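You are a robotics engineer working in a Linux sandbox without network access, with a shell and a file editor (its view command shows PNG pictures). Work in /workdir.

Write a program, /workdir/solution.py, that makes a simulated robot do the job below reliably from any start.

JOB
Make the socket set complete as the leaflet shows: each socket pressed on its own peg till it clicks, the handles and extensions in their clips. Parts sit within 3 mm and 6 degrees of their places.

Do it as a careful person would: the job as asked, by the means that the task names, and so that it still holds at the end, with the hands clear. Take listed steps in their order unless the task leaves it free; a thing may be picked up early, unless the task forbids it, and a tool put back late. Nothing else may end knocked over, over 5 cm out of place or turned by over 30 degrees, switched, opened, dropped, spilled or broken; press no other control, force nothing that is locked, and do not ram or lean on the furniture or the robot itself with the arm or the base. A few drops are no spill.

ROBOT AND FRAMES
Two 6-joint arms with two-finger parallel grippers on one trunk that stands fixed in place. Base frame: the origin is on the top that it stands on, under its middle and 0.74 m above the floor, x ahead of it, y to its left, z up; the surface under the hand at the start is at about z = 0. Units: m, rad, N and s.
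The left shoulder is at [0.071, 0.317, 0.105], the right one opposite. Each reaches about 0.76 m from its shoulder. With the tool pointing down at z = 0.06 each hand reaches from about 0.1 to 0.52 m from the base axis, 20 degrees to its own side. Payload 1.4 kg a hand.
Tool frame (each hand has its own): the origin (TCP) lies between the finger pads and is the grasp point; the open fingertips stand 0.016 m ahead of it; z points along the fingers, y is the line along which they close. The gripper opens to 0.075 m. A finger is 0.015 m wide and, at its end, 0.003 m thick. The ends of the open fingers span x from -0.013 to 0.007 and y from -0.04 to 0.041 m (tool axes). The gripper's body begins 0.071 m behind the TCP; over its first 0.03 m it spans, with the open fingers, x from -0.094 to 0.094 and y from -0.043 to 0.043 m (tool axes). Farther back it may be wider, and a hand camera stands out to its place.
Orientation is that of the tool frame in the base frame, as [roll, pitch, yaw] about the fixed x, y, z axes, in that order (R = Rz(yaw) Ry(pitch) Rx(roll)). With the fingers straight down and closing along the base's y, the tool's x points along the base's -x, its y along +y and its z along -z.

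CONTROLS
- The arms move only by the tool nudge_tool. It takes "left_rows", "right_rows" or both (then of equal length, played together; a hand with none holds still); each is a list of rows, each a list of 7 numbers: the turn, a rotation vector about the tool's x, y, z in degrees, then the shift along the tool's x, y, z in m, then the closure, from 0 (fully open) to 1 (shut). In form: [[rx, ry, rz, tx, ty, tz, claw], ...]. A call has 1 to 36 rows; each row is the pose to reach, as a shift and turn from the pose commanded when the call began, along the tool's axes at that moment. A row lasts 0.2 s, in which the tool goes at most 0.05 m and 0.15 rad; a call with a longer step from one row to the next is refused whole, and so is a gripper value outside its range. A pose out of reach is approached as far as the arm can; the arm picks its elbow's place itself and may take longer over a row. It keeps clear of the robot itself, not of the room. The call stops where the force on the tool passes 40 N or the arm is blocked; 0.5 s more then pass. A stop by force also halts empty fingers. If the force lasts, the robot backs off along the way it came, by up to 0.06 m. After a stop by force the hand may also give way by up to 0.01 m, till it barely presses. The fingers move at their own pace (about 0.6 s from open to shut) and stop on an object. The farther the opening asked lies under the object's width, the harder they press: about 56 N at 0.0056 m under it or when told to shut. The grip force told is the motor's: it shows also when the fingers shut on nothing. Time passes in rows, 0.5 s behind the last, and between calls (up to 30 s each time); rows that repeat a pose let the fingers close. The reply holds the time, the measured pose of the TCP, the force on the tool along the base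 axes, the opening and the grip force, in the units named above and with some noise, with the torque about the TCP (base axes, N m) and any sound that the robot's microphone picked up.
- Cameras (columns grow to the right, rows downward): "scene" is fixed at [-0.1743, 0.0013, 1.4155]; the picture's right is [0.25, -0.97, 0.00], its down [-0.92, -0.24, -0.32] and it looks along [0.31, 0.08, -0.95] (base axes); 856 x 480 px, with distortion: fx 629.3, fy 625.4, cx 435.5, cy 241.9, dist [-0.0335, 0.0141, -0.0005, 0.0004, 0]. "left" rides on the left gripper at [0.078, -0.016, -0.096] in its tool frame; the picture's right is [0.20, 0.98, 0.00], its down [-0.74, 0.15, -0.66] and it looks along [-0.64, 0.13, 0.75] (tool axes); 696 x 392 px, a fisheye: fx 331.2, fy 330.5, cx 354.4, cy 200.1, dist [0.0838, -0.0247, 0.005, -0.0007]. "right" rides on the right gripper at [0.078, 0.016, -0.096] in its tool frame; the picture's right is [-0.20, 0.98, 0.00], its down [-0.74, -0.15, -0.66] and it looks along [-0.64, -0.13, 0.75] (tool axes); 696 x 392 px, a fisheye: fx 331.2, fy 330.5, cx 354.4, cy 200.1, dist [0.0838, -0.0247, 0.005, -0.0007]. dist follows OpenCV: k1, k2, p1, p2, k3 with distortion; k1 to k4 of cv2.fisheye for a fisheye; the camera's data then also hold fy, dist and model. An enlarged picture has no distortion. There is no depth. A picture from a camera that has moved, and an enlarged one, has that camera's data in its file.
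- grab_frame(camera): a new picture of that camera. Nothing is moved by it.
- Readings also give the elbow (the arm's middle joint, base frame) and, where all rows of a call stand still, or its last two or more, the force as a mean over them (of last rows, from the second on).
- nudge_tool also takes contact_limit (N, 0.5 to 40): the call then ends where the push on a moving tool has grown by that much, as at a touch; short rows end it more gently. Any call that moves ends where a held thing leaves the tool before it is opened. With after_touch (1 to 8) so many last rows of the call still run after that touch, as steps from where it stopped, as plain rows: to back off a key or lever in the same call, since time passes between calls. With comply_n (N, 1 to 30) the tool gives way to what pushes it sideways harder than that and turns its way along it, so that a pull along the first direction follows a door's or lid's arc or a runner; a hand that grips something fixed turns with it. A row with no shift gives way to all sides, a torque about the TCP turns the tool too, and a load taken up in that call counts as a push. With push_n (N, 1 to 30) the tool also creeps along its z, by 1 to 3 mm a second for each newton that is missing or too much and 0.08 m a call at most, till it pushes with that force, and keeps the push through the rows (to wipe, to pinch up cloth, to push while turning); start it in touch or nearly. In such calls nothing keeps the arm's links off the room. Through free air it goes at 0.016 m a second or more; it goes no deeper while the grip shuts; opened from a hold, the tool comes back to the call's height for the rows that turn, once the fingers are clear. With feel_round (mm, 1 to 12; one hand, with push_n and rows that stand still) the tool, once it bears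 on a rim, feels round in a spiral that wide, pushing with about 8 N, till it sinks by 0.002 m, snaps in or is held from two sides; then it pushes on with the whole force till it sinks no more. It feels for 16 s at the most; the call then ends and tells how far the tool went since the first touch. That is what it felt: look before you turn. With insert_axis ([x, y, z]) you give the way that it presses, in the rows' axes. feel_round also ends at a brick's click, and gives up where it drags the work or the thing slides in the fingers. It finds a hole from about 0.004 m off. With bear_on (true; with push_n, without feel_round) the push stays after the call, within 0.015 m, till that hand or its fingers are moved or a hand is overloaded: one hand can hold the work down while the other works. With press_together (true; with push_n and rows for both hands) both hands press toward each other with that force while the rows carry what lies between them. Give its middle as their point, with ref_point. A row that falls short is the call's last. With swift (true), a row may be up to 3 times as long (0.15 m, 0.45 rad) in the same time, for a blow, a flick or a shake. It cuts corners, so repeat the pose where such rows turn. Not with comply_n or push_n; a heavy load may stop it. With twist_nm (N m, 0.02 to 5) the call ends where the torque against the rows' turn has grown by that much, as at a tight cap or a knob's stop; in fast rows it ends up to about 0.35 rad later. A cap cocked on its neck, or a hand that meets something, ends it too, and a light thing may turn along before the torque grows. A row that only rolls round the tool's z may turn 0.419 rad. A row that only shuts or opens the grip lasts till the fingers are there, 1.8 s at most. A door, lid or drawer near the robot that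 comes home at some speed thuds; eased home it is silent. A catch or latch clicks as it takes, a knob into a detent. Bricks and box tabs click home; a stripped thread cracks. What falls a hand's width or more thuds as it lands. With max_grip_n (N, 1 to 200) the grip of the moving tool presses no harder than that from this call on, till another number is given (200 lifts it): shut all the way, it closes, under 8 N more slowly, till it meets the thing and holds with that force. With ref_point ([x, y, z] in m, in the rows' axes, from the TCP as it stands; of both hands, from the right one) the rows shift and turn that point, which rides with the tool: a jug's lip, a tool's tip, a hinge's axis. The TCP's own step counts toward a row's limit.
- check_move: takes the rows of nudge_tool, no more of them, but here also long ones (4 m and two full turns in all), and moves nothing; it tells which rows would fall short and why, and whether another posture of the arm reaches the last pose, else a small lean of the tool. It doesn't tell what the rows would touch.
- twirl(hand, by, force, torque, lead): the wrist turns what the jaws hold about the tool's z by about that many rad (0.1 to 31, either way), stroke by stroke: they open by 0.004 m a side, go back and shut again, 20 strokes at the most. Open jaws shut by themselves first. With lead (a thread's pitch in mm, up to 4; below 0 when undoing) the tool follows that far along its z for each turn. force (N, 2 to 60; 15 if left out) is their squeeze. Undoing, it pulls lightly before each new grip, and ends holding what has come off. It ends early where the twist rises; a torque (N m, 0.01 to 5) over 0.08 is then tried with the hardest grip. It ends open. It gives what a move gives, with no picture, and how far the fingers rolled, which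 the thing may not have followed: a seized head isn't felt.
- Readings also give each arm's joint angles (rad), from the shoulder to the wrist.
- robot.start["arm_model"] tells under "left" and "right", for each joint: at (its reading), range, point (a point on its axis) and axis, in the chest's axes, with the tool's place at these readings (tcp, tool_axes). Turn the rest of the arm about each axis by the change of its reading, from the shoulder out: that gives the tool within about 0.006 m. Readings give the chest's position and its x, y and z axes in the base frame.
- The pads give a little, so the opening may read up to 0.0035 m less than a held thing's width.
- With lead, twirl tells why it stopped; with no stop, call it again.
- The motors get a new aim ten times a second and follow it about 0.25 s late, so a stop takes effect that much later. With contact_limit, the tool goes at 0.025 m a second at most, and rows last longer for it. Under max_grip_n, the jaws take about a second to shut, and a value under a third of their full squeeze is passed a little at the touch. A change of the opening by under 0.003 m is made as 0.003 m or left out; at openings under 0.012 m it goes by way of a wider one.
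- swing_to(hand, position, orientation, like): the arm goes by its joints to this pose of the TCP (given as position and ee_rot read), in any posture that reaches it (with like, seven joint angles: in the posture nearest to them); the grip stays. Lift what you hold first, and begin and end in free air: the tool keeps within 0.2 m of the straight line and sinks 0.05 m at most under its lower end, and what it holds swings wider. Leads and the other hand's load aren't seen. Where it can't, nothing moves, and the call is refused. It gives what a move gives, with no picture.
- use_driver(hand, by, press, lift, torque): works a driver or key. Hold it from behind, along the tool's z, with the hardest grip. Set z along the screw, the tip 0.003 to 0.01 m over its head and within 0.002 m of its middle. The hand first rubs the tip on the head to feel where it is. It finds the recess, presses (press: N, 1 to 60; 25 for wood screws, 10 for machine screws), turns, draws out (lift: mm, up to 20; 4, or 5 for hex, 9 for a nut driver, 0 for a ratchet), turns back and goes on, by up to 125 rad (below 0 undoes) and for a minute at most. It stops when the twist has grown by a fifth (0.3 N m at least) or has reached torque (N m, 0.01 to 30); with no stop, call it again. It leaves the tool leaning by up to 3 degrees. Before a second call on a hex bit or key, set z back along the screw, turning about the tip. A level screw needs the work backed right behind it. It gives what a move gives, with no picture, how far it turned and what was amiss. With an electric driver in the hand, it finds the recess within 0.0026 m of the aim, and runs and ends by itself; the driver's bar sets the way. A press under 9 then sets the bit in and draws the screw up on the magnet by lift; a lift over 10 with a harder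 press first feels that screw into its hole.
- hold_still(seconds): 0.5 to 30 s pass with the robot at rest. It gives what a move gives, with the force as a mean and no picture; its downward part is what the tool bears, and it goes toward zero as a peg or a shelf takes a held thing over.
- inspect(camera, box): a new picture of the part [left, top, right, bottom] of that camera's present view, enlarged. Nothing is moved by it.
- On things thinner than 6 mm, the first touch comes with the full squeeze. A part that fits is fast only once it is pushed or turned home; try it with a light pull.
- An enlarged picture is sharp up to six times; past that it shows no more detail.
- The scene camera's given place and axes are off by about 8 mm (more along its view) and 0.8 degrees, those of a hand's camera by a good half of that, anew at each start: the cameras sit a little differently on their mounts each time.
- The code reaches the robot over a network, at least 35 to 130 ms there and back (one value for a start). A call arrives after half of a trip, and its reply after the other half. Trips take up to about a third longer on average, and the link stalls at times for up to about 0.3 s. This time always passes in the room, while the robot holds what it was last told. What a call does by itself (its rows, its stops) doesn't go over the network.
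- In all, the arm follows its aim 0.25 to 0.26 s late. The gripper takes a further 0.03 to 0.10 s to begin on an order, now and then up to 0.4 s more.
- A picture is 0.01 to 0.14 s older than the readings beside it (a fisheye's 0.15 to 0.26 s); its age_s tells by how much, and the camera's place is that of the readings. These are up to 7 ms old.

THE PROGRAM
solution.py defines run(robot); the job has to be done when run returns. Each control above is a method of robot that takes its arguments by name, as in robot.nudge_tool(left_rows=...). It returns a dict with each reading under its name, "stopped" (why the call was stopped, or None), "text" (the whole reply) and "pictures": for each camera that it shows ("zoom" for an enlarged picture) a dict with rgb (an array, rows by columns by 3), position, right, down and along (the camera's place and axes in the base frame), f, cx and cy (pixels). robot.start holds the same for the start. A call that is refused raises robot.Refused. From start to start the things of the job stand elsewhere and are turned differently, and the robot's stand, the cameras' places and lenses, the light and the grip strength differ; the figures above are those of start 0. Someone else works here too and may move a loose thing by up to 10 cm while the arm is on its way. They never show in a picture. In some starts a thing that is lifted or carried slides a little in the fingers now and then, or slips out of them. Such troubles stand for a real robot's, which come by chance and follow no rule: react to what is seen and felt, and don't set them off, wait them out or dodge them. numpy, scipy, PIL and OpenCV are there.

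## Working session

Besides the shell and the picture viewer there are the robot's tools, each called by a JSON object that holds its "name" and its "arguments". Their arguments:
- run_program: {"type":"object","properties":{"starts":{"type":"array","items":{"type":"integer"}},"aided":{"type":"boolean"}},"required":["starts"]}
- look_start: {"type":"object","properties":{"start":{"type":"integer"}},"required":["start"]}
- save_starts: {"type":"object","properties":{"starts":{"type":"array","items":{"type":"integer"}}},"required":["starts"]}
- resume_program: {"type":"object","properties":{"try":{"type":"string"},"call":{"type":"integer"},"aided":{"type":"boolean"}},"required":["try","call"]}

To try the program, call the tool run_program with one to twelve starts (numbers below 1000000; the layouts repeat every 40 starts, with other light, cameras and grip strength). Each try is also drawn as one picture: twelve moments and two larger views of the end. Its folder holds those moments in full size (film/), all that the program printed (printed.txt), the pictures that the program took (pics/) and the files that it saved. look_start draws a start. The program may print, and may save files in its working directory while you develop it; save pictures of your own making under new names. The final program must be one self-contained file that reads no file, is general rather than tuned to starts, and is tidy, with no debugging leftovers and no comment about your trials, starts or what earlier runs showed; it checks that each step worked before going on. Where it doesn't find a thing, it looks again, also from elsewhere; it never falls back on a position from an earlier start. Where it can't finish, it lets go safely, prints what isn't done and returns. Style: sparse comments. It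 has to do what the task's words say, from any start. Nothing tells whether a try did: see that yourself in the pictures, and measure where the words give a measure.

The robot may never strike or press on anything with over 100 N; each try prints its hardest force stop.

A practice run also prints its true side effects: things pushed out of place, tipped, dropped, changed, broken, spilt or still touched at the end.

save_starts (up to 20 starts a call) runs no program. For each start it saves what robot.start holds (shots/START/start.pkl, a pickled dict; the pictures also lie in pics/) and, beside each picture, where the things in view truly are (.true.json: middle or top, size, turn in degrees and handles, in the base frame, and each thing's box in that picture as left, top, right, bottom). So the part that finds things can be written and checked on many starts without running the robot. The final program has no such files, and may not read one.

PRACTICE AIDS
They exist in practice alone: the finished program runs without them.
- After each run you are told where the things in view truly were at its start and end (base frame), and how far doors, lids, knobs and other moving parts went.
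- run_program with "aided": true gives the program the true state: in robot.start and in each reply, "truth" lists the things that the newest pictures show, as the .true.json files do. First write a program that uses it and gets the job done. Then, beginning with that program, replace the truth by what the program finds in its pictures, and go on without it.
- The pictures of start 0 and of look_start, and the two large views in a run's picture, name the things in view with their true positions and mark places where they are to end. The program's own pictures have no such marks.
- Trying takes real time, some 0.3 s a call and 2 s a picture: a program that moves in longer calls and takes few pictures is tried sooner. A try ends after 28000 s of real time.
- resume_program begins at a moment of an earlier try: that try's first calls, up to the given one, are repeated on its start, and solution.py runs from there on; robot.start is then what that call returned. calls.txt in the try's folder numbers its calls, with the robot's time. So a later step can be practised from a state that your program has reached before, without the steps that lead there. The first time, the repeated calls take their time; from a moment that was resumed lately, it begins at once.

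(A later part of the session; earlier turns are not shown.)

```bash
cd /workdir && cat src/e_arm.py src/i_job.py dev/dbg.py dev/x1.py
```

```text
# ---------------------------------------------------------------- an arm

FULL_OPENING = 75 * MM


class Arm:
    """Moves one arm in true poses, making up for its friction and for the errors of its readings."""
    FRICTION = np.array([9, 15, 16, 12, 12, 13]) * 1e-3
    PLAY = np.array([3.2, 1.4, 1.1, 2.6, 3.6, 6.2]) * 1e-3
    # Spread of the errors: twist of the base, joint offsets, twist of the camera's mount.
    SPREAD = np.array([25, 25, 8, 20, 20, 25, 5, 20, 20, 70, 30, 60, 2, 2, 7, 6, 6, 6]) * 1e-3
    REPEATABILITY = np.array([0.5, 0.5, 0.5, 2.7, 2.7, 2.7]) * 1e-3

    def __init__(self, robot, hand):
        self.robot, self.hand, self.reply = robot, hand, robot.start
        self.side = 1 if hand == 'left' else -1
        model = robot.start['arm_model'][hand]
        self.read_base = shift(np.add([*model['point'][0][:2], model['point'][1][2]], robot.start['chest position']))
        self.read_mount = inv(self.read_pose()) @ camera_pose(robot.start['pictures'][hand])
        self.lens = View(robot.start['pictures'][hand])
        self.gain = np.ones(3, np.float32)
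        self.errors = np.zeros(len(self.SPREAD))
        self.sightings = []
        self.refused = []
        self.aim, self.aim_known = self.joints, False
        self.opening = FULL_OPENING
        self.held = None
        self.hold = None

    def reading(self, name):
        return self.reply[f'{self.hand}_{name}']

    def read_pose(self):
        T = shift(self.reading('position'))
        T[:3, :3] = Rotation.from_euler('xyz', self.reading('ee_rot')).as_matrix()
        return T

    @property
    def joints(self):
        return inverse(inv(self.read_base) @ self.read_pose())

    @property
    def base(self):
        return self.read_base @ untwist(self.errors[:6])

    @property
    def mount(self):
        return self.read_mount @ untwist(self.errors[12:])

    @property
    def pose(self):
        return self.pose_for(self.with_play(self.joints))

    @property
    def parking(self):
        return inverse(downward([0.16, 0, 0.05], 0, 0.06)) - self.errors[6:12]

    def with_play(self, q):
        return q + self.PLAY * np.tanh((q - self.aim) / 0.003)

    def pose_for(self, q):
        return self.base @ forward(q + self.errors[6:12])

    def joints_for(self, T):
        return inverse(inv(self.base) @ T) - self.errors[6:12]

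    def reaches(self, T, room=0.05):
        q = self.joints_for(T)
        return np.minimum(joint_room(q), joint_room(q + self.errors[6:12])) > room

    # -- seeing

    def look(self, box=None):
        if box is None:
            view = View(self.robot.grab_frame(camera=self.hand)['pictures'][self.hand])
        else:
            view = View(self.robot.inspect(camera=self.hand, box=[int(b) for b in box])['pictures']['zoom'])
        view.joints = self.with_play(inverse(inv(self.read_base) @ view.read_pose @ inv(self.read_mount)))
        view.opening = self.reading('gripper_width')
        return self.place_view(view)

    def place_view(self, view):
        view.tool = self.pose_for(view.joints)
        view.pose = view.tool @ self.mount
        view.gain = self.gain
        view.codes = np.where(hand_cover(view), -1, colour_codes(view.smooth(0.6)))
        return view

    def calibrate(self, q, camera, information):
        """Adds a measured camera pose and fits the arm's errors to all of them."""
        covariance = inv(information + np.eye(6)) + np.diag(self.REPEATABILITY ** 2)
        self.sightings.append((q, camera, np.linalg.cholesky(inv(covariance)).T))
        joints, cameras, weights = map(np.array, zip(*self.sightings))

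        def misses(e):
            tools = self.read_base @ untwist(e[:6]) @ forward(joints + e[6:12])
            miss = twist(inv(tools) @ cameras @ inv(self.read_mount @ untwist(e[12:])))
            return np.r_[(weights @ miss[..., None]).ravel(), e / self.SPREAD]

        self.errors = least_squares(misses, self.errors, loss='huber', f_scale=2.5, x_scale=self.SPREAD).x

    # -- moving

    def resync(self, rise=0.0):
        """Commands an absolute pose, for use in free air when the commanded pose is not known."""
        T = shift(Z * rise) @ self.read_pose()
        self.reply = self.robot.swing_to(hand=self.hand, position=T[:3, 3].tolist(), like=self.reading('joint angles'),
                                         orientation=Rotation.from_matrix(T[:3, :3]).as_euler('xyz').tolist())
        self.aim, self.aim_known = inverse(inv(self.read_base) @ T), not self.reply['stopped']

    def send(self, aims, opening=None, **options):
        """Plays joint aims as rows, split so that no row and no call is too long."""
        self.opening = self.opening if opening is None else opening
        rows = [self.aim]
        for aim in np.clip(aims, LOWEST + 0.002, HIGHEST - 0.002):
            step = twist(inv(forward(rows[-1])) @ forward(aim))
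            count = int(max(norm(step[:3]) / 0.04, norm(step[3:]) / 0.125)) + 1
            rows.extend(np.linspace(rows[-1], aim, count + 1)[1:])
        for first in range(1, len(rows), 36):
            chunk = np.array(rows[first:first + 36])
            moves = twist(inv(forward(self.aim)) @ forward(chunk))
            table = np.c_[moves[:, 3:] / DEG, moves[:, :3], np.full(len(chunk), 1 - self.opening / FULL_OPENING)]
            self.reply = self.robot.nudge_tool(**{f'{self.hand}_rows': table.tolist()}, **options)
            self.aim = chunk[-1]
            if 'body' in (self.reply['stopped'] or ''):
                ahead = min(abs(chunk - self.joints).max(1).argmin() + 1, len(chunk) - 1)
                self.refused += [chunk[ahead]]
            if self.reply['stopped'] or abs(self.joints - self.aim).max() > 0.15:
                self.aim, self.aim_known = self.joints, False
                raise Trouble(f'the {self.hand} arm stopped: {self.reply["stopped"] or "short of its aim"}')

    def follow(self, path, opening=None, **options):
        """Leads each joint by its friction, so that the arm itself passes through the path."""
        aims, rest, lead = [], self.joints, np.zeros(6)
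        for q in path:
            moving = abs(q - rest) > 0.003
            lead = np.where(moving, np.sign(q - rest), lead)
            rest = np.where(moving, q, rest)
            aims.append(np.where(lead, q + lead * (self.FRICTION + self.PLAY), rest))
        self.send(aims + aims[-1:], opening, **options)

    def line(self, goal, step=0.015, opening=None, **options):
        """Moves the tool along a straight line."""
        start = self.pose
        move = twist(inv(start) @ goal)
        count = int(max(norm(move[:3]) / step, norm(move[3:]) / 0.08)) + 1
        parts = np.r_[np.arange(1, count), count - 0.3, count] / count
        path = self.joints_for(start @ untwist(np.outer(parts, move)))
        if np.isnan(path).any() or joint_room(path[-1]) < 0:
            raise Trouble(f'a pose is out of reach for the {self.hand} arm')
        self.follow(path, opening, **options)

    def swing(self, waypoints, opening=None):
        """Moves joint by joint through the waypoints."""
        path = [self.joints]
        for q in waypoints:
            span = max(abs(q - path[-1]).max() / 0.08, norm((forward(q) - forward(path[-1]))[:3, 3]) / 0.03)
            count = int(span) + 1
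            path.extend(path[-1] + np.outer(np.r_[np.arange(1, count), count - 0.3, count] / count, q - path[-1]))
        self.follow(path[1:], opening)

    def set_opening(self, opening):
        self.send([self.aim] * 3, opening)


# ---------------------------------------------------------------- the job

def aligned(actual, wanted, along):
    """The smallest motion that brings a part's axis, and the point so far along it, to where they are wanted."""
    swing = np.cross(actual[:3, 2], wanted[:3, 2])
    return shift(at(wanted, Z * along)) @ turn(swing) @ shift(-at(actual, Z * along))


class Job(Lookout):
    def pick(self, part, leg):
        arm = leg.arm
        self.travel(arm, arm.joints_for(raised(leg.source, HOVER)), leg.grasp.width + TAKING_SPARE)
        planned = part.pose
        score, pose = polish(part, planned, [arm.look()])
        note('pick', part.name, arm.hand, score, (pose - planned)[:3, 3] / MM)
        if score < 0.3:
            self.find(part, part.middle)
            return False
        part.pose = pose
        arm.line(pose @ inv(planned) @ leg.source)
        arm.set_opening(0)
        width = arm.reading('gripper_width')
        hold = inv(arm.pose) @ pose
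        note('  width', (width - leg.grasp.width) / MM, (hold - leg.grasp.hold)[:3, 3] / MM)
        if abs(width + 1.2 * MM - leg.grasp.width) > 4 * MM:
            raise Trouble(f'missed the {part.name}')
        along = at(inv(hold), Z * TIP)[2]
        centred = hold.copy()
        centred[1, 2:] = 0, 0
        arm.held, arm.hold = part, aligned(hold, centred, along) @ hold
        arm.line(raised(arm.pose, HOVER))
        return True

    def measure_hold(self, arm):
        part = arm.held
        pixels = arm.lens.image_of(apply(inv(arm.mount) @ arm.hold, part_surface(part)))
        view = arm.look(np.r_[np.maximum(pixels.min(0) - 15, 0), np.minimum(pixels.max(0) + 15, arm.lens.size)])
        fit = fit_part(part, view, view.tool @ arm.hold, view.tool @ shift(Z * 0.008), [3 * MM, 1.5 * MM, 2 * MM, 0.01, 0.05, 0.01])
        hold = inv(view.tool) @ fit.pose
        note('  hold', fit.inliers, fit.share, twist(hold @ inv(arm.hold))[3:] / DEG, (hold - arm.hold)[:3, 3] / MM)
        if isinstance(part, Socket):
            arm.hold = hold

    def line_up(self, arm, wanted, along, tolerance, tries):
        """Brings the held part to the wanted pose by sight; gives the tool pose for it and the miss that is left."""
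        for attempt in range(tries + 1):
            view = arm.look()
            ok = self.sight_holder(arm, view)
            actual = view.tool @ arm.hold
            goal = aligned(actual, wanted, along) @ arm.pose
            miss = at(actual, Z * along) - at(wanted, Z * along)
            note('  line', ok, view.fit.inliers, view.fit.share, miss / MM, (view.tool - arm.pose)[:3, 3] / MM)
            if norm(miss[:2]) < tolerance or attempt == tries:
                return goal, miss
            arm.line(goal)

    def release(self, arm, width):
        arm.set_opening(width + LEAVING_SPARE)
        arm.held = None
        arm.line(raised(arm.pose, HOVER))

    def set_down(self, part, leg):
        arm = leg.arm
        self.travel(arm, arm.joints_for(raised(leg.target, HOVER)))
        self.measure_hold(arm)
        arm.line(raised(aligned(arm.pose @ arm.hold, leg.rest, part.length / 2) @ arm.pose, -1.5 * MM))
        part.pose = leg.rest
        self.release(arm, leg.grasp.width + TAKING_SPARE - LEAVING_SPARE)


import pickle,time,traceback,os,re
LOG=[];SHOW=False;NOTES=open('notes.txt','w');CALLS=[0]
def note(*a,show=False):
    s=' '.join(x if isinstance(x,str) else str(np.round(np.asarray(x,float),2 if np.ndim(x)==0 else 1).tolist()) for x in a)
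    NOTES.write(f'{CALLS[0]} {s}\n');NOTES.flush()
    if show: print(s)
class Counted:
    def __init__(s,r): s._r=r
    def __getattr__(s,k):
        v=getattr(s._r,k)
        if k in('start','Refused'): return v
        def f(**kw):
            CALLS[0]+=1;r=v(**kw)
            t=r['text'];heard=[l for l in t.split('\n') if re.search('click|thud|sound|heard|slid|left the|feel|felt|sank|touch|stop',l)]
            if heard and k not in('grab_frame','inspect'): note('    TEXT',k,' | '.join(heard)[:600])
            return r
        return f
_look=Arm.look
def _l(self,box=None):
    v=_look(self,box)
    LOG.append(dict(call=CALLS[0],hand=self.hand,png=cv2.imencode('.png',v.rgb)[1],lens=v.lens,pose=v.pose,tool=v.tool,joints=v.joints,gain=v.gain,opening=v.opening,
        held=self.held and self.held.name,hold=self.hold,zoom=box is not None,holder=JOB[0].world.holder if JOB else None,parts={p.name:(p.pose,p.seated) for p in JOB[0].world.parts} if JOB else None))
    return v
Arm.look=_l
JOB=[]
def checkpoint(job,name):
    r=job.robot;job.robot=None;V=job.views;job.views=[]
    st=dict(arms=[{k:v for k,v in a.__dict__.items() if k not in('robot','reply','lens','held')}|dict(lens=dict(a.lens.__dict__,rgb=None),held=a.held and a.held.name) for a in job.arms],
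        world={k:v for k,v in job.world.__dict__.items() if k not in('arms','parts')},parts={p.name:(p.pose,p.seated) for p in job.world.parts},calls=CALLS[0])
    job.robot=r;job.views=V;pickle.dump(st,open(f'ck_{CALLS[0]}.pkl','wb'));note('CHECKPOINT',name,str(CALLS[0]))
def restore(robot,path):
    st=pickle.load(open(path,'rb'));job=Job.__new__(Job);job.robot=robot;job.arms=[];job.rng=np.random.default_rng(1);job.views=[]
    for d in st['arms']:
        a=Arm.__new__(Arm);a.__dict__.update(d);l=View.__new__(View);l.__dict__.update(d['lens']);a.lens=l;a.robot=robot;a.reply=robot.start;job.arms.append(a)
    job.world=World(job.arms);job.world.__dict__.update(st['world']);CALLS[0]=st['calls']
    for p in job.world.parts:
        p.pose,p.seated=st['parts'][p.name]
        for a in job.arms:
            if a.held==p.name: a.held=p
    JOB[:]=[job];return job
def save(): pickle.dump(LOG,open('log.pkl','wb'))
def seat(job,part,leg,mode):
    arm=leg.arm;w=job.world;home=w.home(part)
    job.travel(arm,arm.joints_for(raised(leg.target,HOVER)))
    job.measure_hold(arm)
    sock=isinstance(part,Socket);gap=(PEG_TOP-PLATE+4*MM) if sock else 0.024
    along=0 if sock else part.length/2
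    wanted=raised(home,gap)
    arm.line(aligned(arm.pose@arm.hold,wanted,along)@arm.pose)
    goal,miss=job.line_up(arm,wanted,along,1.0*MM,2)
    def state(tag):
        a=arm.pose@arm.hold;note('  '+tag,(at(a,Z*along)-at(home,Z*along))/MM,np.arccos(min(1,a[:3,2]@home[:3,2]))/DEG,arm.reading('ft_force'),arm.reading('gripper_width')/MM)
    if mode==0:
        arm.line(raised(goal,-gap+2*MM),step=0.005);state('down')
        for d in(6,14):
            q=arm.joints_for(raised(goal,-gap-d*MM));arm.send([q+np.sign(q-arm.joints)*arm.FRICTION*[0,1,0,0,0,0]]*3);state(f'push{d}')
        arm.send([arm.joints]*2);state('relax')
    else:
        arm.line(raised(goal,-6*MM),step=0.005);state('down')
        down=(-Z@arm.read_pose()[:3,:3]).tolist()
        kw=dict(feel_round=3) if mode==2 else {}
        arm.reply=job.robot.nudge_tool(**{arm.hand+'_rows':[[0,0,0,0,0,0,1]]*8},push_n=22,insert_axis=down,**kw);state('push');note('    FULL',arm.reply['text'][:300].replace('\n','|'))
        arm.resync();state('relax')
    job.measure_hold(arm);state('seen')
    a=arm.pose@arm.hold
    if at(a,Z*along)[2]-at(home,Z*along)[2]>5*MM and sock:
        arm.line(raised(arm.pose,HOVER));return False
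    part.pose,part.seated=home,True
    job.release(arm,leg.grasp.width);arm.look();return True
def run(robot):
    t=time.time();n=[0];robot=Counted(robot)
    try:
        job=Job(robot);JOB.append(job);job.draw_in();job.find_holder()
        for a in job.arms: job.calibrate(a)
        job.survey();checkpoint(job,'survey');w=job.world
        for k,part in enumerate(w.parts):
            while not part.seated:
                leg=plan_leg(w,part,job.rng)
                try:
                    if not job.pick(part,leg): continue
                except Trouble as e:
                    note(str(e),show=True);n[0]+=1
                    if leg.arm.held or n[0]>4: raise
                    continue
                if leg.rest is not None: job.set_down(part,leg);continue
                note('  mode',k%3)
                for j in range(3):
                    if seat(job,part,leg,(k+j)%3 if k<16 else k%2): break
                else: raise Trouble('gave up')
            checkpoint(job,part.name)
    except Exception: print(traceback.format_exc()[-500:])
    save();print('real',time.time()-t)
```

```bash
cd /workdir && cat src/c_vision.py src/d_parts.py
```

```text
# ---------------------------------------------------------------- pictures and edge fitting

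def camera_pose(picture):
    T = shift(picture['position'])
    u, _, v = np.linalg.svd(np.array([picture['right'], picture['down'], picture['along']]).T)
    T[:3, :3] = u @ v
    return T


class View:
    """A picture together with the pose of its camera."""

    def __init__(self, picture):
        self.lens = {key: picture[key] for key in ('f', 'fy', 'cx', 'cy', 'model', 'dist') if key in picture}
        self.rgb = picture['rgb']
        self.size = np.array(self.rgb.shape[1::-1])
        self.read_pose = camera_pose(picture)
        self.pose = self.read_pose
        self.gain = np.ones(3, np.float32)

    @property
    def eye(self):
        return self.pose[:3, 3]

    def image_of(self, local):
        x, y, z = np.moveaxis(local, -1, 0)
        k = self.lens.get('dist')
        if self.lens.get('model') == 'fisheye':
            r = np.hypot(x, y) + 1e-12
            t = np.minimum(np.arctan2(r, z), 1.5)
            gain = t * (1 + t ** 2 * (k[0] + t ** 2 * (k[1] + t ** 2 * (k[2] + t ** 2 * k[3])))) / r
            a, b = x * gain, y * gain
        else:
            a, b = x / np.maximum(z, 1e-6), y / np.maximum(z, 1e-6)
            if k is not None:
                r2 = np.minimum(a * a + b * b, 3.0)
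                gain = 1 + r2 * (k[0] + r2 * (k[1] + r2 * k[4]))
                a, b = (a * gain + 2 * k[2] * a * b + k[3] * (r2 + 2 * a * a),
                        b * gain + 2 * k[3] * a * b + k[2] * (r2 + 2 * b * b))
        lens = self.lens
        return np.stack([lens['f'] * a + lens['cx'], lens.get('fy', lens['f']) * b + lens['cy']], -1)

    def project(self, points):
        return self.image_of((points - self.eye) @ self.pose[:3, :3])

    def inside(self, pixels, border=3):
        return ((pixels > border) & (pixels < self.size - 1 - border)).all(-1)

    def smooth(self, sigma):
        return cv2.GaussianBlur(self.rgb * self.gain, (0, 0), sigma)


def sample(image, pixels):
    """Bilinear lookup for a two-dimensional array of pixel positions."""
    pixels = np.clip(pixels, -1e4, 1e4).astype(np.float32)
    return cv2.remap(image, pixels[..., 0], pixels[..., 1], cv2.INTER_LINEAR, borderMode=cv2.BORDER_REPLICATE)


def match_edges(view, image, T, edges, reach):
    """Searches across each model edge for the change in colour that the edges' judge likes best."""
    points, along, outward, judge = edges
    pixels = view.project(apply(T, points))
    tangent = view.project(apply(T, points + 1e-4 * along)) - pixels
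    normal = unit(tangent[:, ::-1] * [1, -1])
    normal *= np.sign((normal * (view.project(apply(T, points + 1e-4 * outward)) - pixels)).sum(1))[:, None]
    offsets = np.arange(-reach - 1, reach + 1.01, 0.5)
    strength, score = judge(sample(image, pixels[:, None] + normal[:, None] * offsets[:, None]))
    offsets = offsets[1:-1]
    k = np.argmax((score * np.exp(-0.5 * (offsets / reach) ** 2))[:, 1:-1], 1) + 1
    i = np.arange(len(k))
    before, peak, after = strength[i, k - 1], strength[i, k], strength[i, k + 1]
    found = offsets[k] + 0.5 * np.clip(0.5 * (before - after) / np.minimum(before - 2 * peak + after, -1e-6), -1, 1)
    x, y = np.clip(pixels + 0.5, 0, view.size - 1).astype(int).T
    visible = view.inside(pixels) & (view.codes[y, x] >= 0)
    ok = (score[i, k] > 1) & visible
    return points[ok], (pixels + normal * found[:, None])[ok], normal[ok], int(visible.sum())


@dataclass
class Fit:
    pose: np.ndarray
    information: np.ndarray
    inliers: int
    share: float


def fit_edges(view, edges_at, start, frame, spread, reaches, prior=None, blur=0.8):
    """Fits a rigid pose to the picture. The prior's spread is a twist in the given frame."""
    image = view.smooth(blur)
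    local = inv(frame) @ (start if prior is None else prior)
    v = twist(inv(frame) @ start @ inv(local))
    nudges = np.vstack([np.zeros(6), 1e-5 * np.eye(6)])
    for reach in reaches:
        T = frame @ untwist(v) @ local
        points, targets, normals, tried = match_edges(view, image, T, edges_at(T), reach)
        for _ in range(5):
            misses = ((targets - view.project(apply(frame @ untwist(v + nudges) @ local, points))) * normals).sum(-1)
            J = (misses[0] - misses[1:]).T / 1e-5
            weight = 0.25 / (1 + (misses[0] / (0.25 * reach)) ** 2) / max(1, reach / 4) ** 2
            information = J.T @ (J * weight[:, None])
            v += np.linalg.solve(information + np.diag(spread ** -2), J.T @ (weight * misses[0]) - v / spread ** 2)
    inliers = int((abs(misses[0]) < 0.5 * reaches[-1]).sum())
    return Fit(frame @ untwist(v) @ local, information, inliers, inliers / max(tried, 1))


# ---------------------------------------------------------------- the holder

PRINTED_BARS = [(-170.4, -72.5, -38, 25, 'red'), (-72.5, 24, -38, 14.6, 'steel'), (78.9, 168.9, -38, 14.6, 'steel'),
                (-168.2, -8.2, -84, 14.6, 'steel'), (7.7, 88.3, -84, 25, 'yellow'), (88.3, 167.9, -84, 14.6, 'steel')]
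PRINTED_DISC = (41.8, -38, 18.2)


def holder_edges(parts):
    """Edges of the rings and outlines printed on the holder."""
    pieces = []

    def add(points, outward, inner, outer='plate'):
        outward = np.broadcast_to(np.c_[np.atleast_2d(outward), np.zeros(len(np.atleast_2d(outward)))], (len(points), 3))
        step = np.subtract(COLOURS[outer], COLOURS[inner])
        pieces.append((np.c_[points * MM, np.full(len(points), PLATE)], np.cross(Z, outward), outward,
                       np.tile(step, (len(points), 1))))

    def compass(angles):
        return np.c_[np.cos(angles), np.sin(angles)]

    for part in parts:
        if isinstance(part, Socket) and not part.seated:
            radius = max(part.top_radius / MM, 11) + 0.7
            n = compass(np.linspace(0, 2 * np.pi, int(2.5 * radius), endpoint=False))
            for side in (-1, 1):
                add(part.home[:2, 3] / MM + n * (radius + 1.5 * side), n * side, part.colour)
    covered = [part.home[:2, 3] / MM for part in parts if part.seated]
    for u0, u1, v, width, colour in PRINTED_BARS:
        if any(abs(v - start[1]) < 1 and -1 < u0 - start[0] < 100 for start in covered):
            continue
        u = np.arange(u0 + 2, u1 - 1, 3.0)
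        for side in (-1, 1):
            add(grid(u, [v + side * width / 2]), [0, side], colour)
        if colour != 'steel':
            add(grid([u1], v + np.arange(-6, 7, 2.0)), [1, 0], colour, 'steel')
    n = compass(np.r_[0:151:8, 210:360:8] * DEG)
    add(PRINTED_DISC[:2] + n * PRINTED_DISC[2], n, 'steel')
    *geometry, steps = [np.concatenate(column) for column in zip(*pieces)]

    def judge(profile):
        change = profile[:, 2:] - profile[:, :-2]
        aligned = (change * unit(steps)[:, None]).sum(2)
        likely = np.clip((aligned / (norm(change, axis=2) + 1e-6) - 0.7) / 0.2, 0, 1)
        return aligned, aligned * likely / np.maximum(3, 0.08 * norm(steps, axis=1))[:, None]

    return *geometry, judge


def holder_print(parts, u, v):
    image = np.tile(np.float32(COLOURS['plate']), u.shape + (1,))
    for part in parts:
        if isinstance(part, Socket):
            r = np.hypot(u - part.home[0, 3], v - part.home[1, 3])
            ring = abs(r - max(part.top_radius, 11 * MM) - 0.7 * MM) < 1.5 * MM
            image[ring | (r < PEG_RADIUS)] = COLOURS[part.colour]
    u, v = u / MM, v / MM
    for u0, u1, middle, width, colour in PRINTED_BARS:
        image[(u > u0) & (u < u1) & (abs(v - middle) < width / 2)] = COLOURS[colour]
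    image[np.hypot(u - PRINTED_DISC[0], v - PRINTED_DISC[1]) < PRINTED_DISC[2]] = COLOURS['steel']
    image[(abs(u) > 182) | (abs(v) > 109)] = COLOURS['rim']
    return image


def contrast(image):
    detail = cv2.GaussianBlur(image, (0, 0), 1.2) - cv2.GaussianBlur(image, (0, 0), 4.8)
    detail = detail @ np.float32([[0.5, 0.8, 0.5], [0.5, -0.8, 0.5], [0.5, 0, -1]])
    return detail / (norm(detail, axis=2, keepdims=True) + 15)


def search_holder(view, parts, guess, span, yaw_span):
    """Best match of the holder's print near a guessed pose, as (score, pose)."""
    cell = 2 * MM
    half = np.round(HOLDER_HALF / cell).astype(int)
    margin = int(span / cell)
    fine = np.meshgrid(*[(np.arange(-2 * h, 2 * h) + 0.5) * cell / 2 for h in half])
    pattern = contrast(cv2.resize(holder_print(parts, *fine), None, fx=0.5, fy=0.5, interpolation=cv2.INTER_AREA))
    u, v = np.meshgrid(*[(np.arange(-h - margin, h + margin) + 0.5) * cell for h in half])
    plane = np.stack([u, v, 0 * u + PLATE], -1)
    image = view.smooth(1.0)
    best = (-1.0, guess)
    for yaw in np.arange(-yaw_span, yaw_span + 0.01, 2.5 * DEG):
        T = guess @ about(Z, yaw)
        pixels = view.project(apply(T, plane))
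        seen = contrast(sample(image, pixels)) * view.inside(pixels)[..., None]
        _, score, _, place = cv2.minMaxLoc(cv2.matchTemplate(seen, pattern, cv2.TM_CCORR))
        score /= (pattern ** 2).sum()
        if score > best[0]:
            best = (score, T @ shift(np.r_[(np.array(place) - margin) * cell, 0]))
    return best


def search_leaflet(views, holder):
    """Pose of the leaflet's lower edge, where pale paper meets the reddish table."""
    maps = []
    for view in views:
        image = view.smooth(1.0)
        reddish = np.clip(((image[..., 0] - image[..., 2]) / (image.sum(2) + 20) - 0.04) / 0.06, 0, 1)
        maps.append((np.clip((image.min(2) - 60) / 50, 0, 1) * (1 - reddish), reddish))
    half = LEAFLET_SIZE[0] / 2
    across, upward = np.linspace(-half, half, 20), np.linspace(0.01, 0.12, 8)

    def outline(grow):
        sides = apply(about(X, LEAFLET_LEAN), grid([-half - grow, half + grow], upward, [0]))
        return np.vstack([grid(across, [-grow], [0]), sides]) + Z * 4 * MM

    best = holder @ shift(Y * (HOLDER_HALF[1] + 0.06))
    for step, count in ((0.016, 8), (0.006, 3), (0.002, 3)):
        k = np.arange(-count, count + 1)
        moves = grid(k * step, k * step * 0.6, [0], [0], [0], k * step * 3)
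        poses = best @ untwist(moves)
        inner, outer = apply(poses, outline(-0.7 * step)), apply(poses, outline(0.7 * step))
        score = 0
        for view, (paper, table) in zip(views, maps):
            a, b = view.project(inner), view.project(outer)
            score += (sample(paper, a) * sample(table, b) * (view.inside(a) & view.inside(b))).sum(1)
        best = poses[score.argmax()]
    return best


def white_balance(views, holder):
    """Gains that give the holder's pale bars their known colour."""
    bars = np.vstack([grid(np.arange(u0 + 4, u1 - 3, 4.0) * MM, [v * MM], [PLATE])
                      for u0, u1, v, _, colour in PRINTED_BARS if colour == 'steel'])
    seen = []
    for view in views:
        pixels = view.project(apply(holder, bars))
        seen.extend(sample(view.smooth(0.8), pixels[None])[0][view.inside(pixels)])
    seen = np.array(seen)
    brightness = seen.sum(1)
    return np.float32([170, 173, 175] / np.median(seen[brightness > 0.8 * np.percentile(brightness, 85)], 0))


# ---------------------------------------------------------------- recognising parts

@cache
def likeness(colour):
    """How well each coded pixel value suits a surface; the last entry is for pixels that the hand covers."""
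    cube = grid(*[np.arange(2, 256, 4)] * 3).astype(np.float32)
    shades = np.linspace(SHADES[colour][:-1], SHADES[colour][1:], 10).reshape(-1, 3)
    miss = np.min([norm(cube - shade, axis=1) / (9 + 0.075 * norm(shade)) for shade in shades], 0)
    return np.append(1 / (1 + miss ** 4), np.nan).astype(np.float32)


def colour_codes(image):
    return np.clip(image / 4, 0, 63).astype(np.int32) @ np.int32([64 * 64, 64, 1])


def likeness_at(view, colour, points):
    x, y = np.moveaxis(np.clip(view.project(points) + 0.5, 0, view.size - 1).astype(int), -1, 0)
    return likeness(colour)[view.codes[y, x]]


def on_side(angles, radius, heights):
    a, z = grid(np.multiply(angles, DEG), heights).T
    return np.c_[radius * np.cos(a), radius * np.sin(a), z]


def features(part, upward):
    """Patches as (colour, points in it, points around it, is an end face), with x towards the eye."""
    found = []
    for k, (z0, z1, r, colour) in enumerate(part.sections):
        if colour is None or z1 - z0 < 9 * MM or (upward and colour == 'steel'):
            continue
        heights = np.linspace(z0 + 3 * MM, z1 - 3 * MM, int((z1 - z0) / 0.016) + 2)
        ends = [z for j, z in ((k - 1, z0 - 4 * MM), (k + 1, z1 + 4 * MM))
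                if not 0 <= j < len(part.sections) or part.sections[j][3] not in (colour, None)]
        around = np.vstack([on_side([-90, 90], r + 3.5 * MM, heights), on_side([-30, 0, 30], r, ends)])
        found.append((colour, on_side(np.linspace(-1, 1, 4) * (32 if colour == 'steel' else 50), r, heights), around, False))
    if upward:
        r, z = part.sections[-1 if upward > 0 else 0][2], [part.length * (upward > 0)]
        found.append(('metal', on_side(range(0, 360, 36), 0.9 * r - 0.8 * MM, z),
                      on_side(range(80, 281, 40), r + 3 * MM, z), True))
    return found


def nearness(view, points):
    return np.clip((0.46 - norm(view.eye - points, axis=-1)) / 0.25, 0, 1)


def agreement(part, poses, views):
    """How well the views show the part at each pose (0 to 1), and how well they could show it. All poses stand alike."""
    upward = int(round(poses[0, 2, 2] / 1.4))
    patches = features(part, upward)
    middles = at(poses, Z * part.length / 2)
    sums, weights = np.zeros((2, len(patches), len(poses)))
    for view in views:
        weight = nearness(view, middles) * view.inside(view.project(middles), -40)
        k = np.flatnonzero(weight)
        if not len(k):
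            continue
        sight = unit(view.eye - middles[k])
        along = (sight * poses[k, :3, 2]).sum(1)
        facing = ((sight + Z)[:, None] @ poses[k, :3, :3])[:, 0]
        frames = poses[k] @ about(Z, np.arctan2(facing[:, 1], facing[:, 0]))
        for j, (colour, within, around, end) in enumerate(patches):
            a, b = (likeness_at(view, colour, apply(frames, points)) for points in (within, around))
            seen = np.isfinite(a).mean(1)
            w = weight[k] * seen ** 2 * np.clip(2 * (abs(along) if end else np.sqrt(1 - along ** 2)) - 0.3, 0, 1)
            sums[j, k] += w * (np.nansum(a, 1) / (seen * len(within) + 1e-6) - np.nansum(b, 1) / (np.isfinite(b).sum(1) + 1e-6))
            weights[j, k] += w
    return np.exp(np.log(np.maximum(sums / (weights + 0.15), 0.02)).mean(0)), weights.min(0)


def stances(part, fallen):
    """Groups of poses in which the part can rest, with its key section over the origin."""
    def spun(T, count):
        return about(Z, np.arange(count) * 2 * np.pi / count) @ shift(-at(T, Z * np.mean(part.key[:2])) * [1, 1, 0]) @ T

    if isinstance(part, Tool):
        return [spun(part.rest, 60)]
    return [spun(part.rest, 1)] + fallen * [spun(shift(Z * part.length) @ about(X, np.pi), 1),
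                                            spun(shift(Z * part.radius) @ LYING, 24)]


def presence(colour, centres, radius, views):
    """How much the views show the colour at the near side of upright cylinders."""
    sums, weights = np.zeros((2, len(centres)))
    for view in views:
        weight = nearness(view, centres)
        k = np.flatnonzero(weight)
        value = likeness_at(view, colour, centres[k] + radius * unit((view.eye - centres[k]) * [1, 1, 0]))
        sums[k] += weight[k] * np.nan_to_num(value)
        weights[k] += weight[k] * np.isfinite(value)
    return sums / (weights + 0.3)


def locate(part, views, spots, fallen=False, count=4):
    """Likely poses of the part on the given spots, as (score, pose) with the best first."""
    z0, z1, radius, colour = part.key
    found = []
    for group in stances(part, fallen):
        centres = spots + at(group[0], Z * (z0 + z1) / 2)
        value = presence(colour, centres, radius * (len(group) == 1), views)
        likely = np.argsort(-value)[:max(1, (value > 0.25).sum())]
        around = centres[likely, None] + on_side(range(0, 360, 60), radius + 0.015, [0])
        value = value[likely] - presence(colour, around.reshape(-1, 3), 0, views).reshape(-1, 6).mean(1)
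        likely = likely[np.argsort(-value)[:min(30000 // len(group), 1500)]]
        poses = (shift(spots[likely])[:, None] @ group).reshape(-1, 4, 4)
        scores = agreement(part, poses, views)[0]
        middles = at(poses, Z * part.length / 2)
        for _ in range(count):
            best = scores.argmax()
            if scores[best] < 0.1:
                break
            found.append(polish(part, poses[best], views))
            scores[(norm(middles - middles[best], axis=1) < 0.022) & (poses[:, :3, 2] @ poses[best, :3, 2] > 0)] = 0
    return sorted(found, key=lambda item: -item[0])


def polish(part, pose, views):
    """Slides and turns the part on its surface to where it agrees best, as (score, pose)."""
    for step in (2.5 * MM, 1.2 * MM, 0.6 * MM):
        k = np.arange(-2, 3) * step
        moves = grid(k, k, [0], [0], [0], k[::2] / part.length if abs(pose[2, 2]) < 0.7 else [0])
        pivot = shift(at(pose, Z * part.length / 2))
        poses = pivot @ untwist(moves) @ inv(pivot) @ pose
        scores = agreement(part, poses, views)[0]
        pose = poses[scores.argmax()]
    return scores.max(), pose


def part_edges(part, pose, view):
    """The part's outlines and colour borders as the view shows them, each with the colour just inside it."""
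    eye = at(inv(pose), view.eye)
    facing, across = np.arctan2(eye[1], eye[0]) / DEG, np.hypot(eye[0], eye[1])
    pieces = []

    def add(points, along, outward, colour):
        pieces.append((points, *np.broadcast_arrays(along, outward, points)[:2], np.full(len(points), colour, object)))

    for k, (z0, z1, r, colour) in enumerate(part.sections):
        limb = np.arccos(min(r / across, 1)) / DEG
        plain = colour in ('steel', None) or (colour == 'black' and part.key[3] != 'black')
        arc = facing + np.linspace(-0.85, 0.85, 25) * limb
        if not plain or z1 - z0 > 9 * MM:
            sides = on_side([facing - limb, facing + limb], r, np.linspace(z0 + 2 * MM, z1 - 2 * MM, int((z1 - z0) / 0.002)))
            add(sides, Z, sides * [1, 1, 0], None if plain else colour)
        for z, way in ((z0, -1), (z1, 1)):
            if not plain or (k, way) == (0, -1):
                ring = on_side(arc, r - 0.7 * MM * (z == 0), [z])
                add(ring, np.cross(Z, ring), way * Z, None if plain else colour)
    if eye[2] > part.length and isinstance(part, Socket):
        ring = on_side(facing + np.linspace(105, 255, 30), part.top_radius - 0.9 * MM, [part.length])
        add(ring, np.cross(Z, ring), ring * [1, 1, 0], None)
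    points, *rest = [np.concatenate(column) for column in zip(*pieces)]
    rays = points[:, None] + unit(eye - points)[:, None] * np.geomspace(2 * MM, 0.06, 14)[:, None]
    hidden = np.any([(rays[..., 2] > z0) & (rays[..., 2] < z1) & (norm(rays[..., :2], axis=2) < r - 0.5 * MM)
                     for z0, z1, r, _ in part.sections], (0, 2))
    *geometry, colours = [column[~hidden] for column in (points, *rest)]

    def judge(profile):
        strength = norm(profile[:, 2:] - profile[:, :-2], axis=2)
        codes = np.pad(colour_codes(profile), ((0, 0), (4, 4)), 'edge')
        likely = np.full(strength.shape, 0.6)
        for colour in set(colours) - {None}:
            like = likeness(colour)[codes[colours == colour]]
            likely[colours == colour] = like[:, :-10] * (1 - 0.8 * like[:, 10:])
        return strength, strength * likely / 2

    return *geometry, judge


def fit_part(part, view, start, frame, spread):
    per_mm = view.lens['f'] * MM / norm(view.eye - frame[:3, 3])
    return fit_edges(view, lambda T: part_edges(part, T, view), start, frame, np.array(spread),
                     np.round(np.array([4, 2.5, 1.2, 0.6, 0.5]) * per_mm + 1), blur=0.6 + 0.08 * per_mm)
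```

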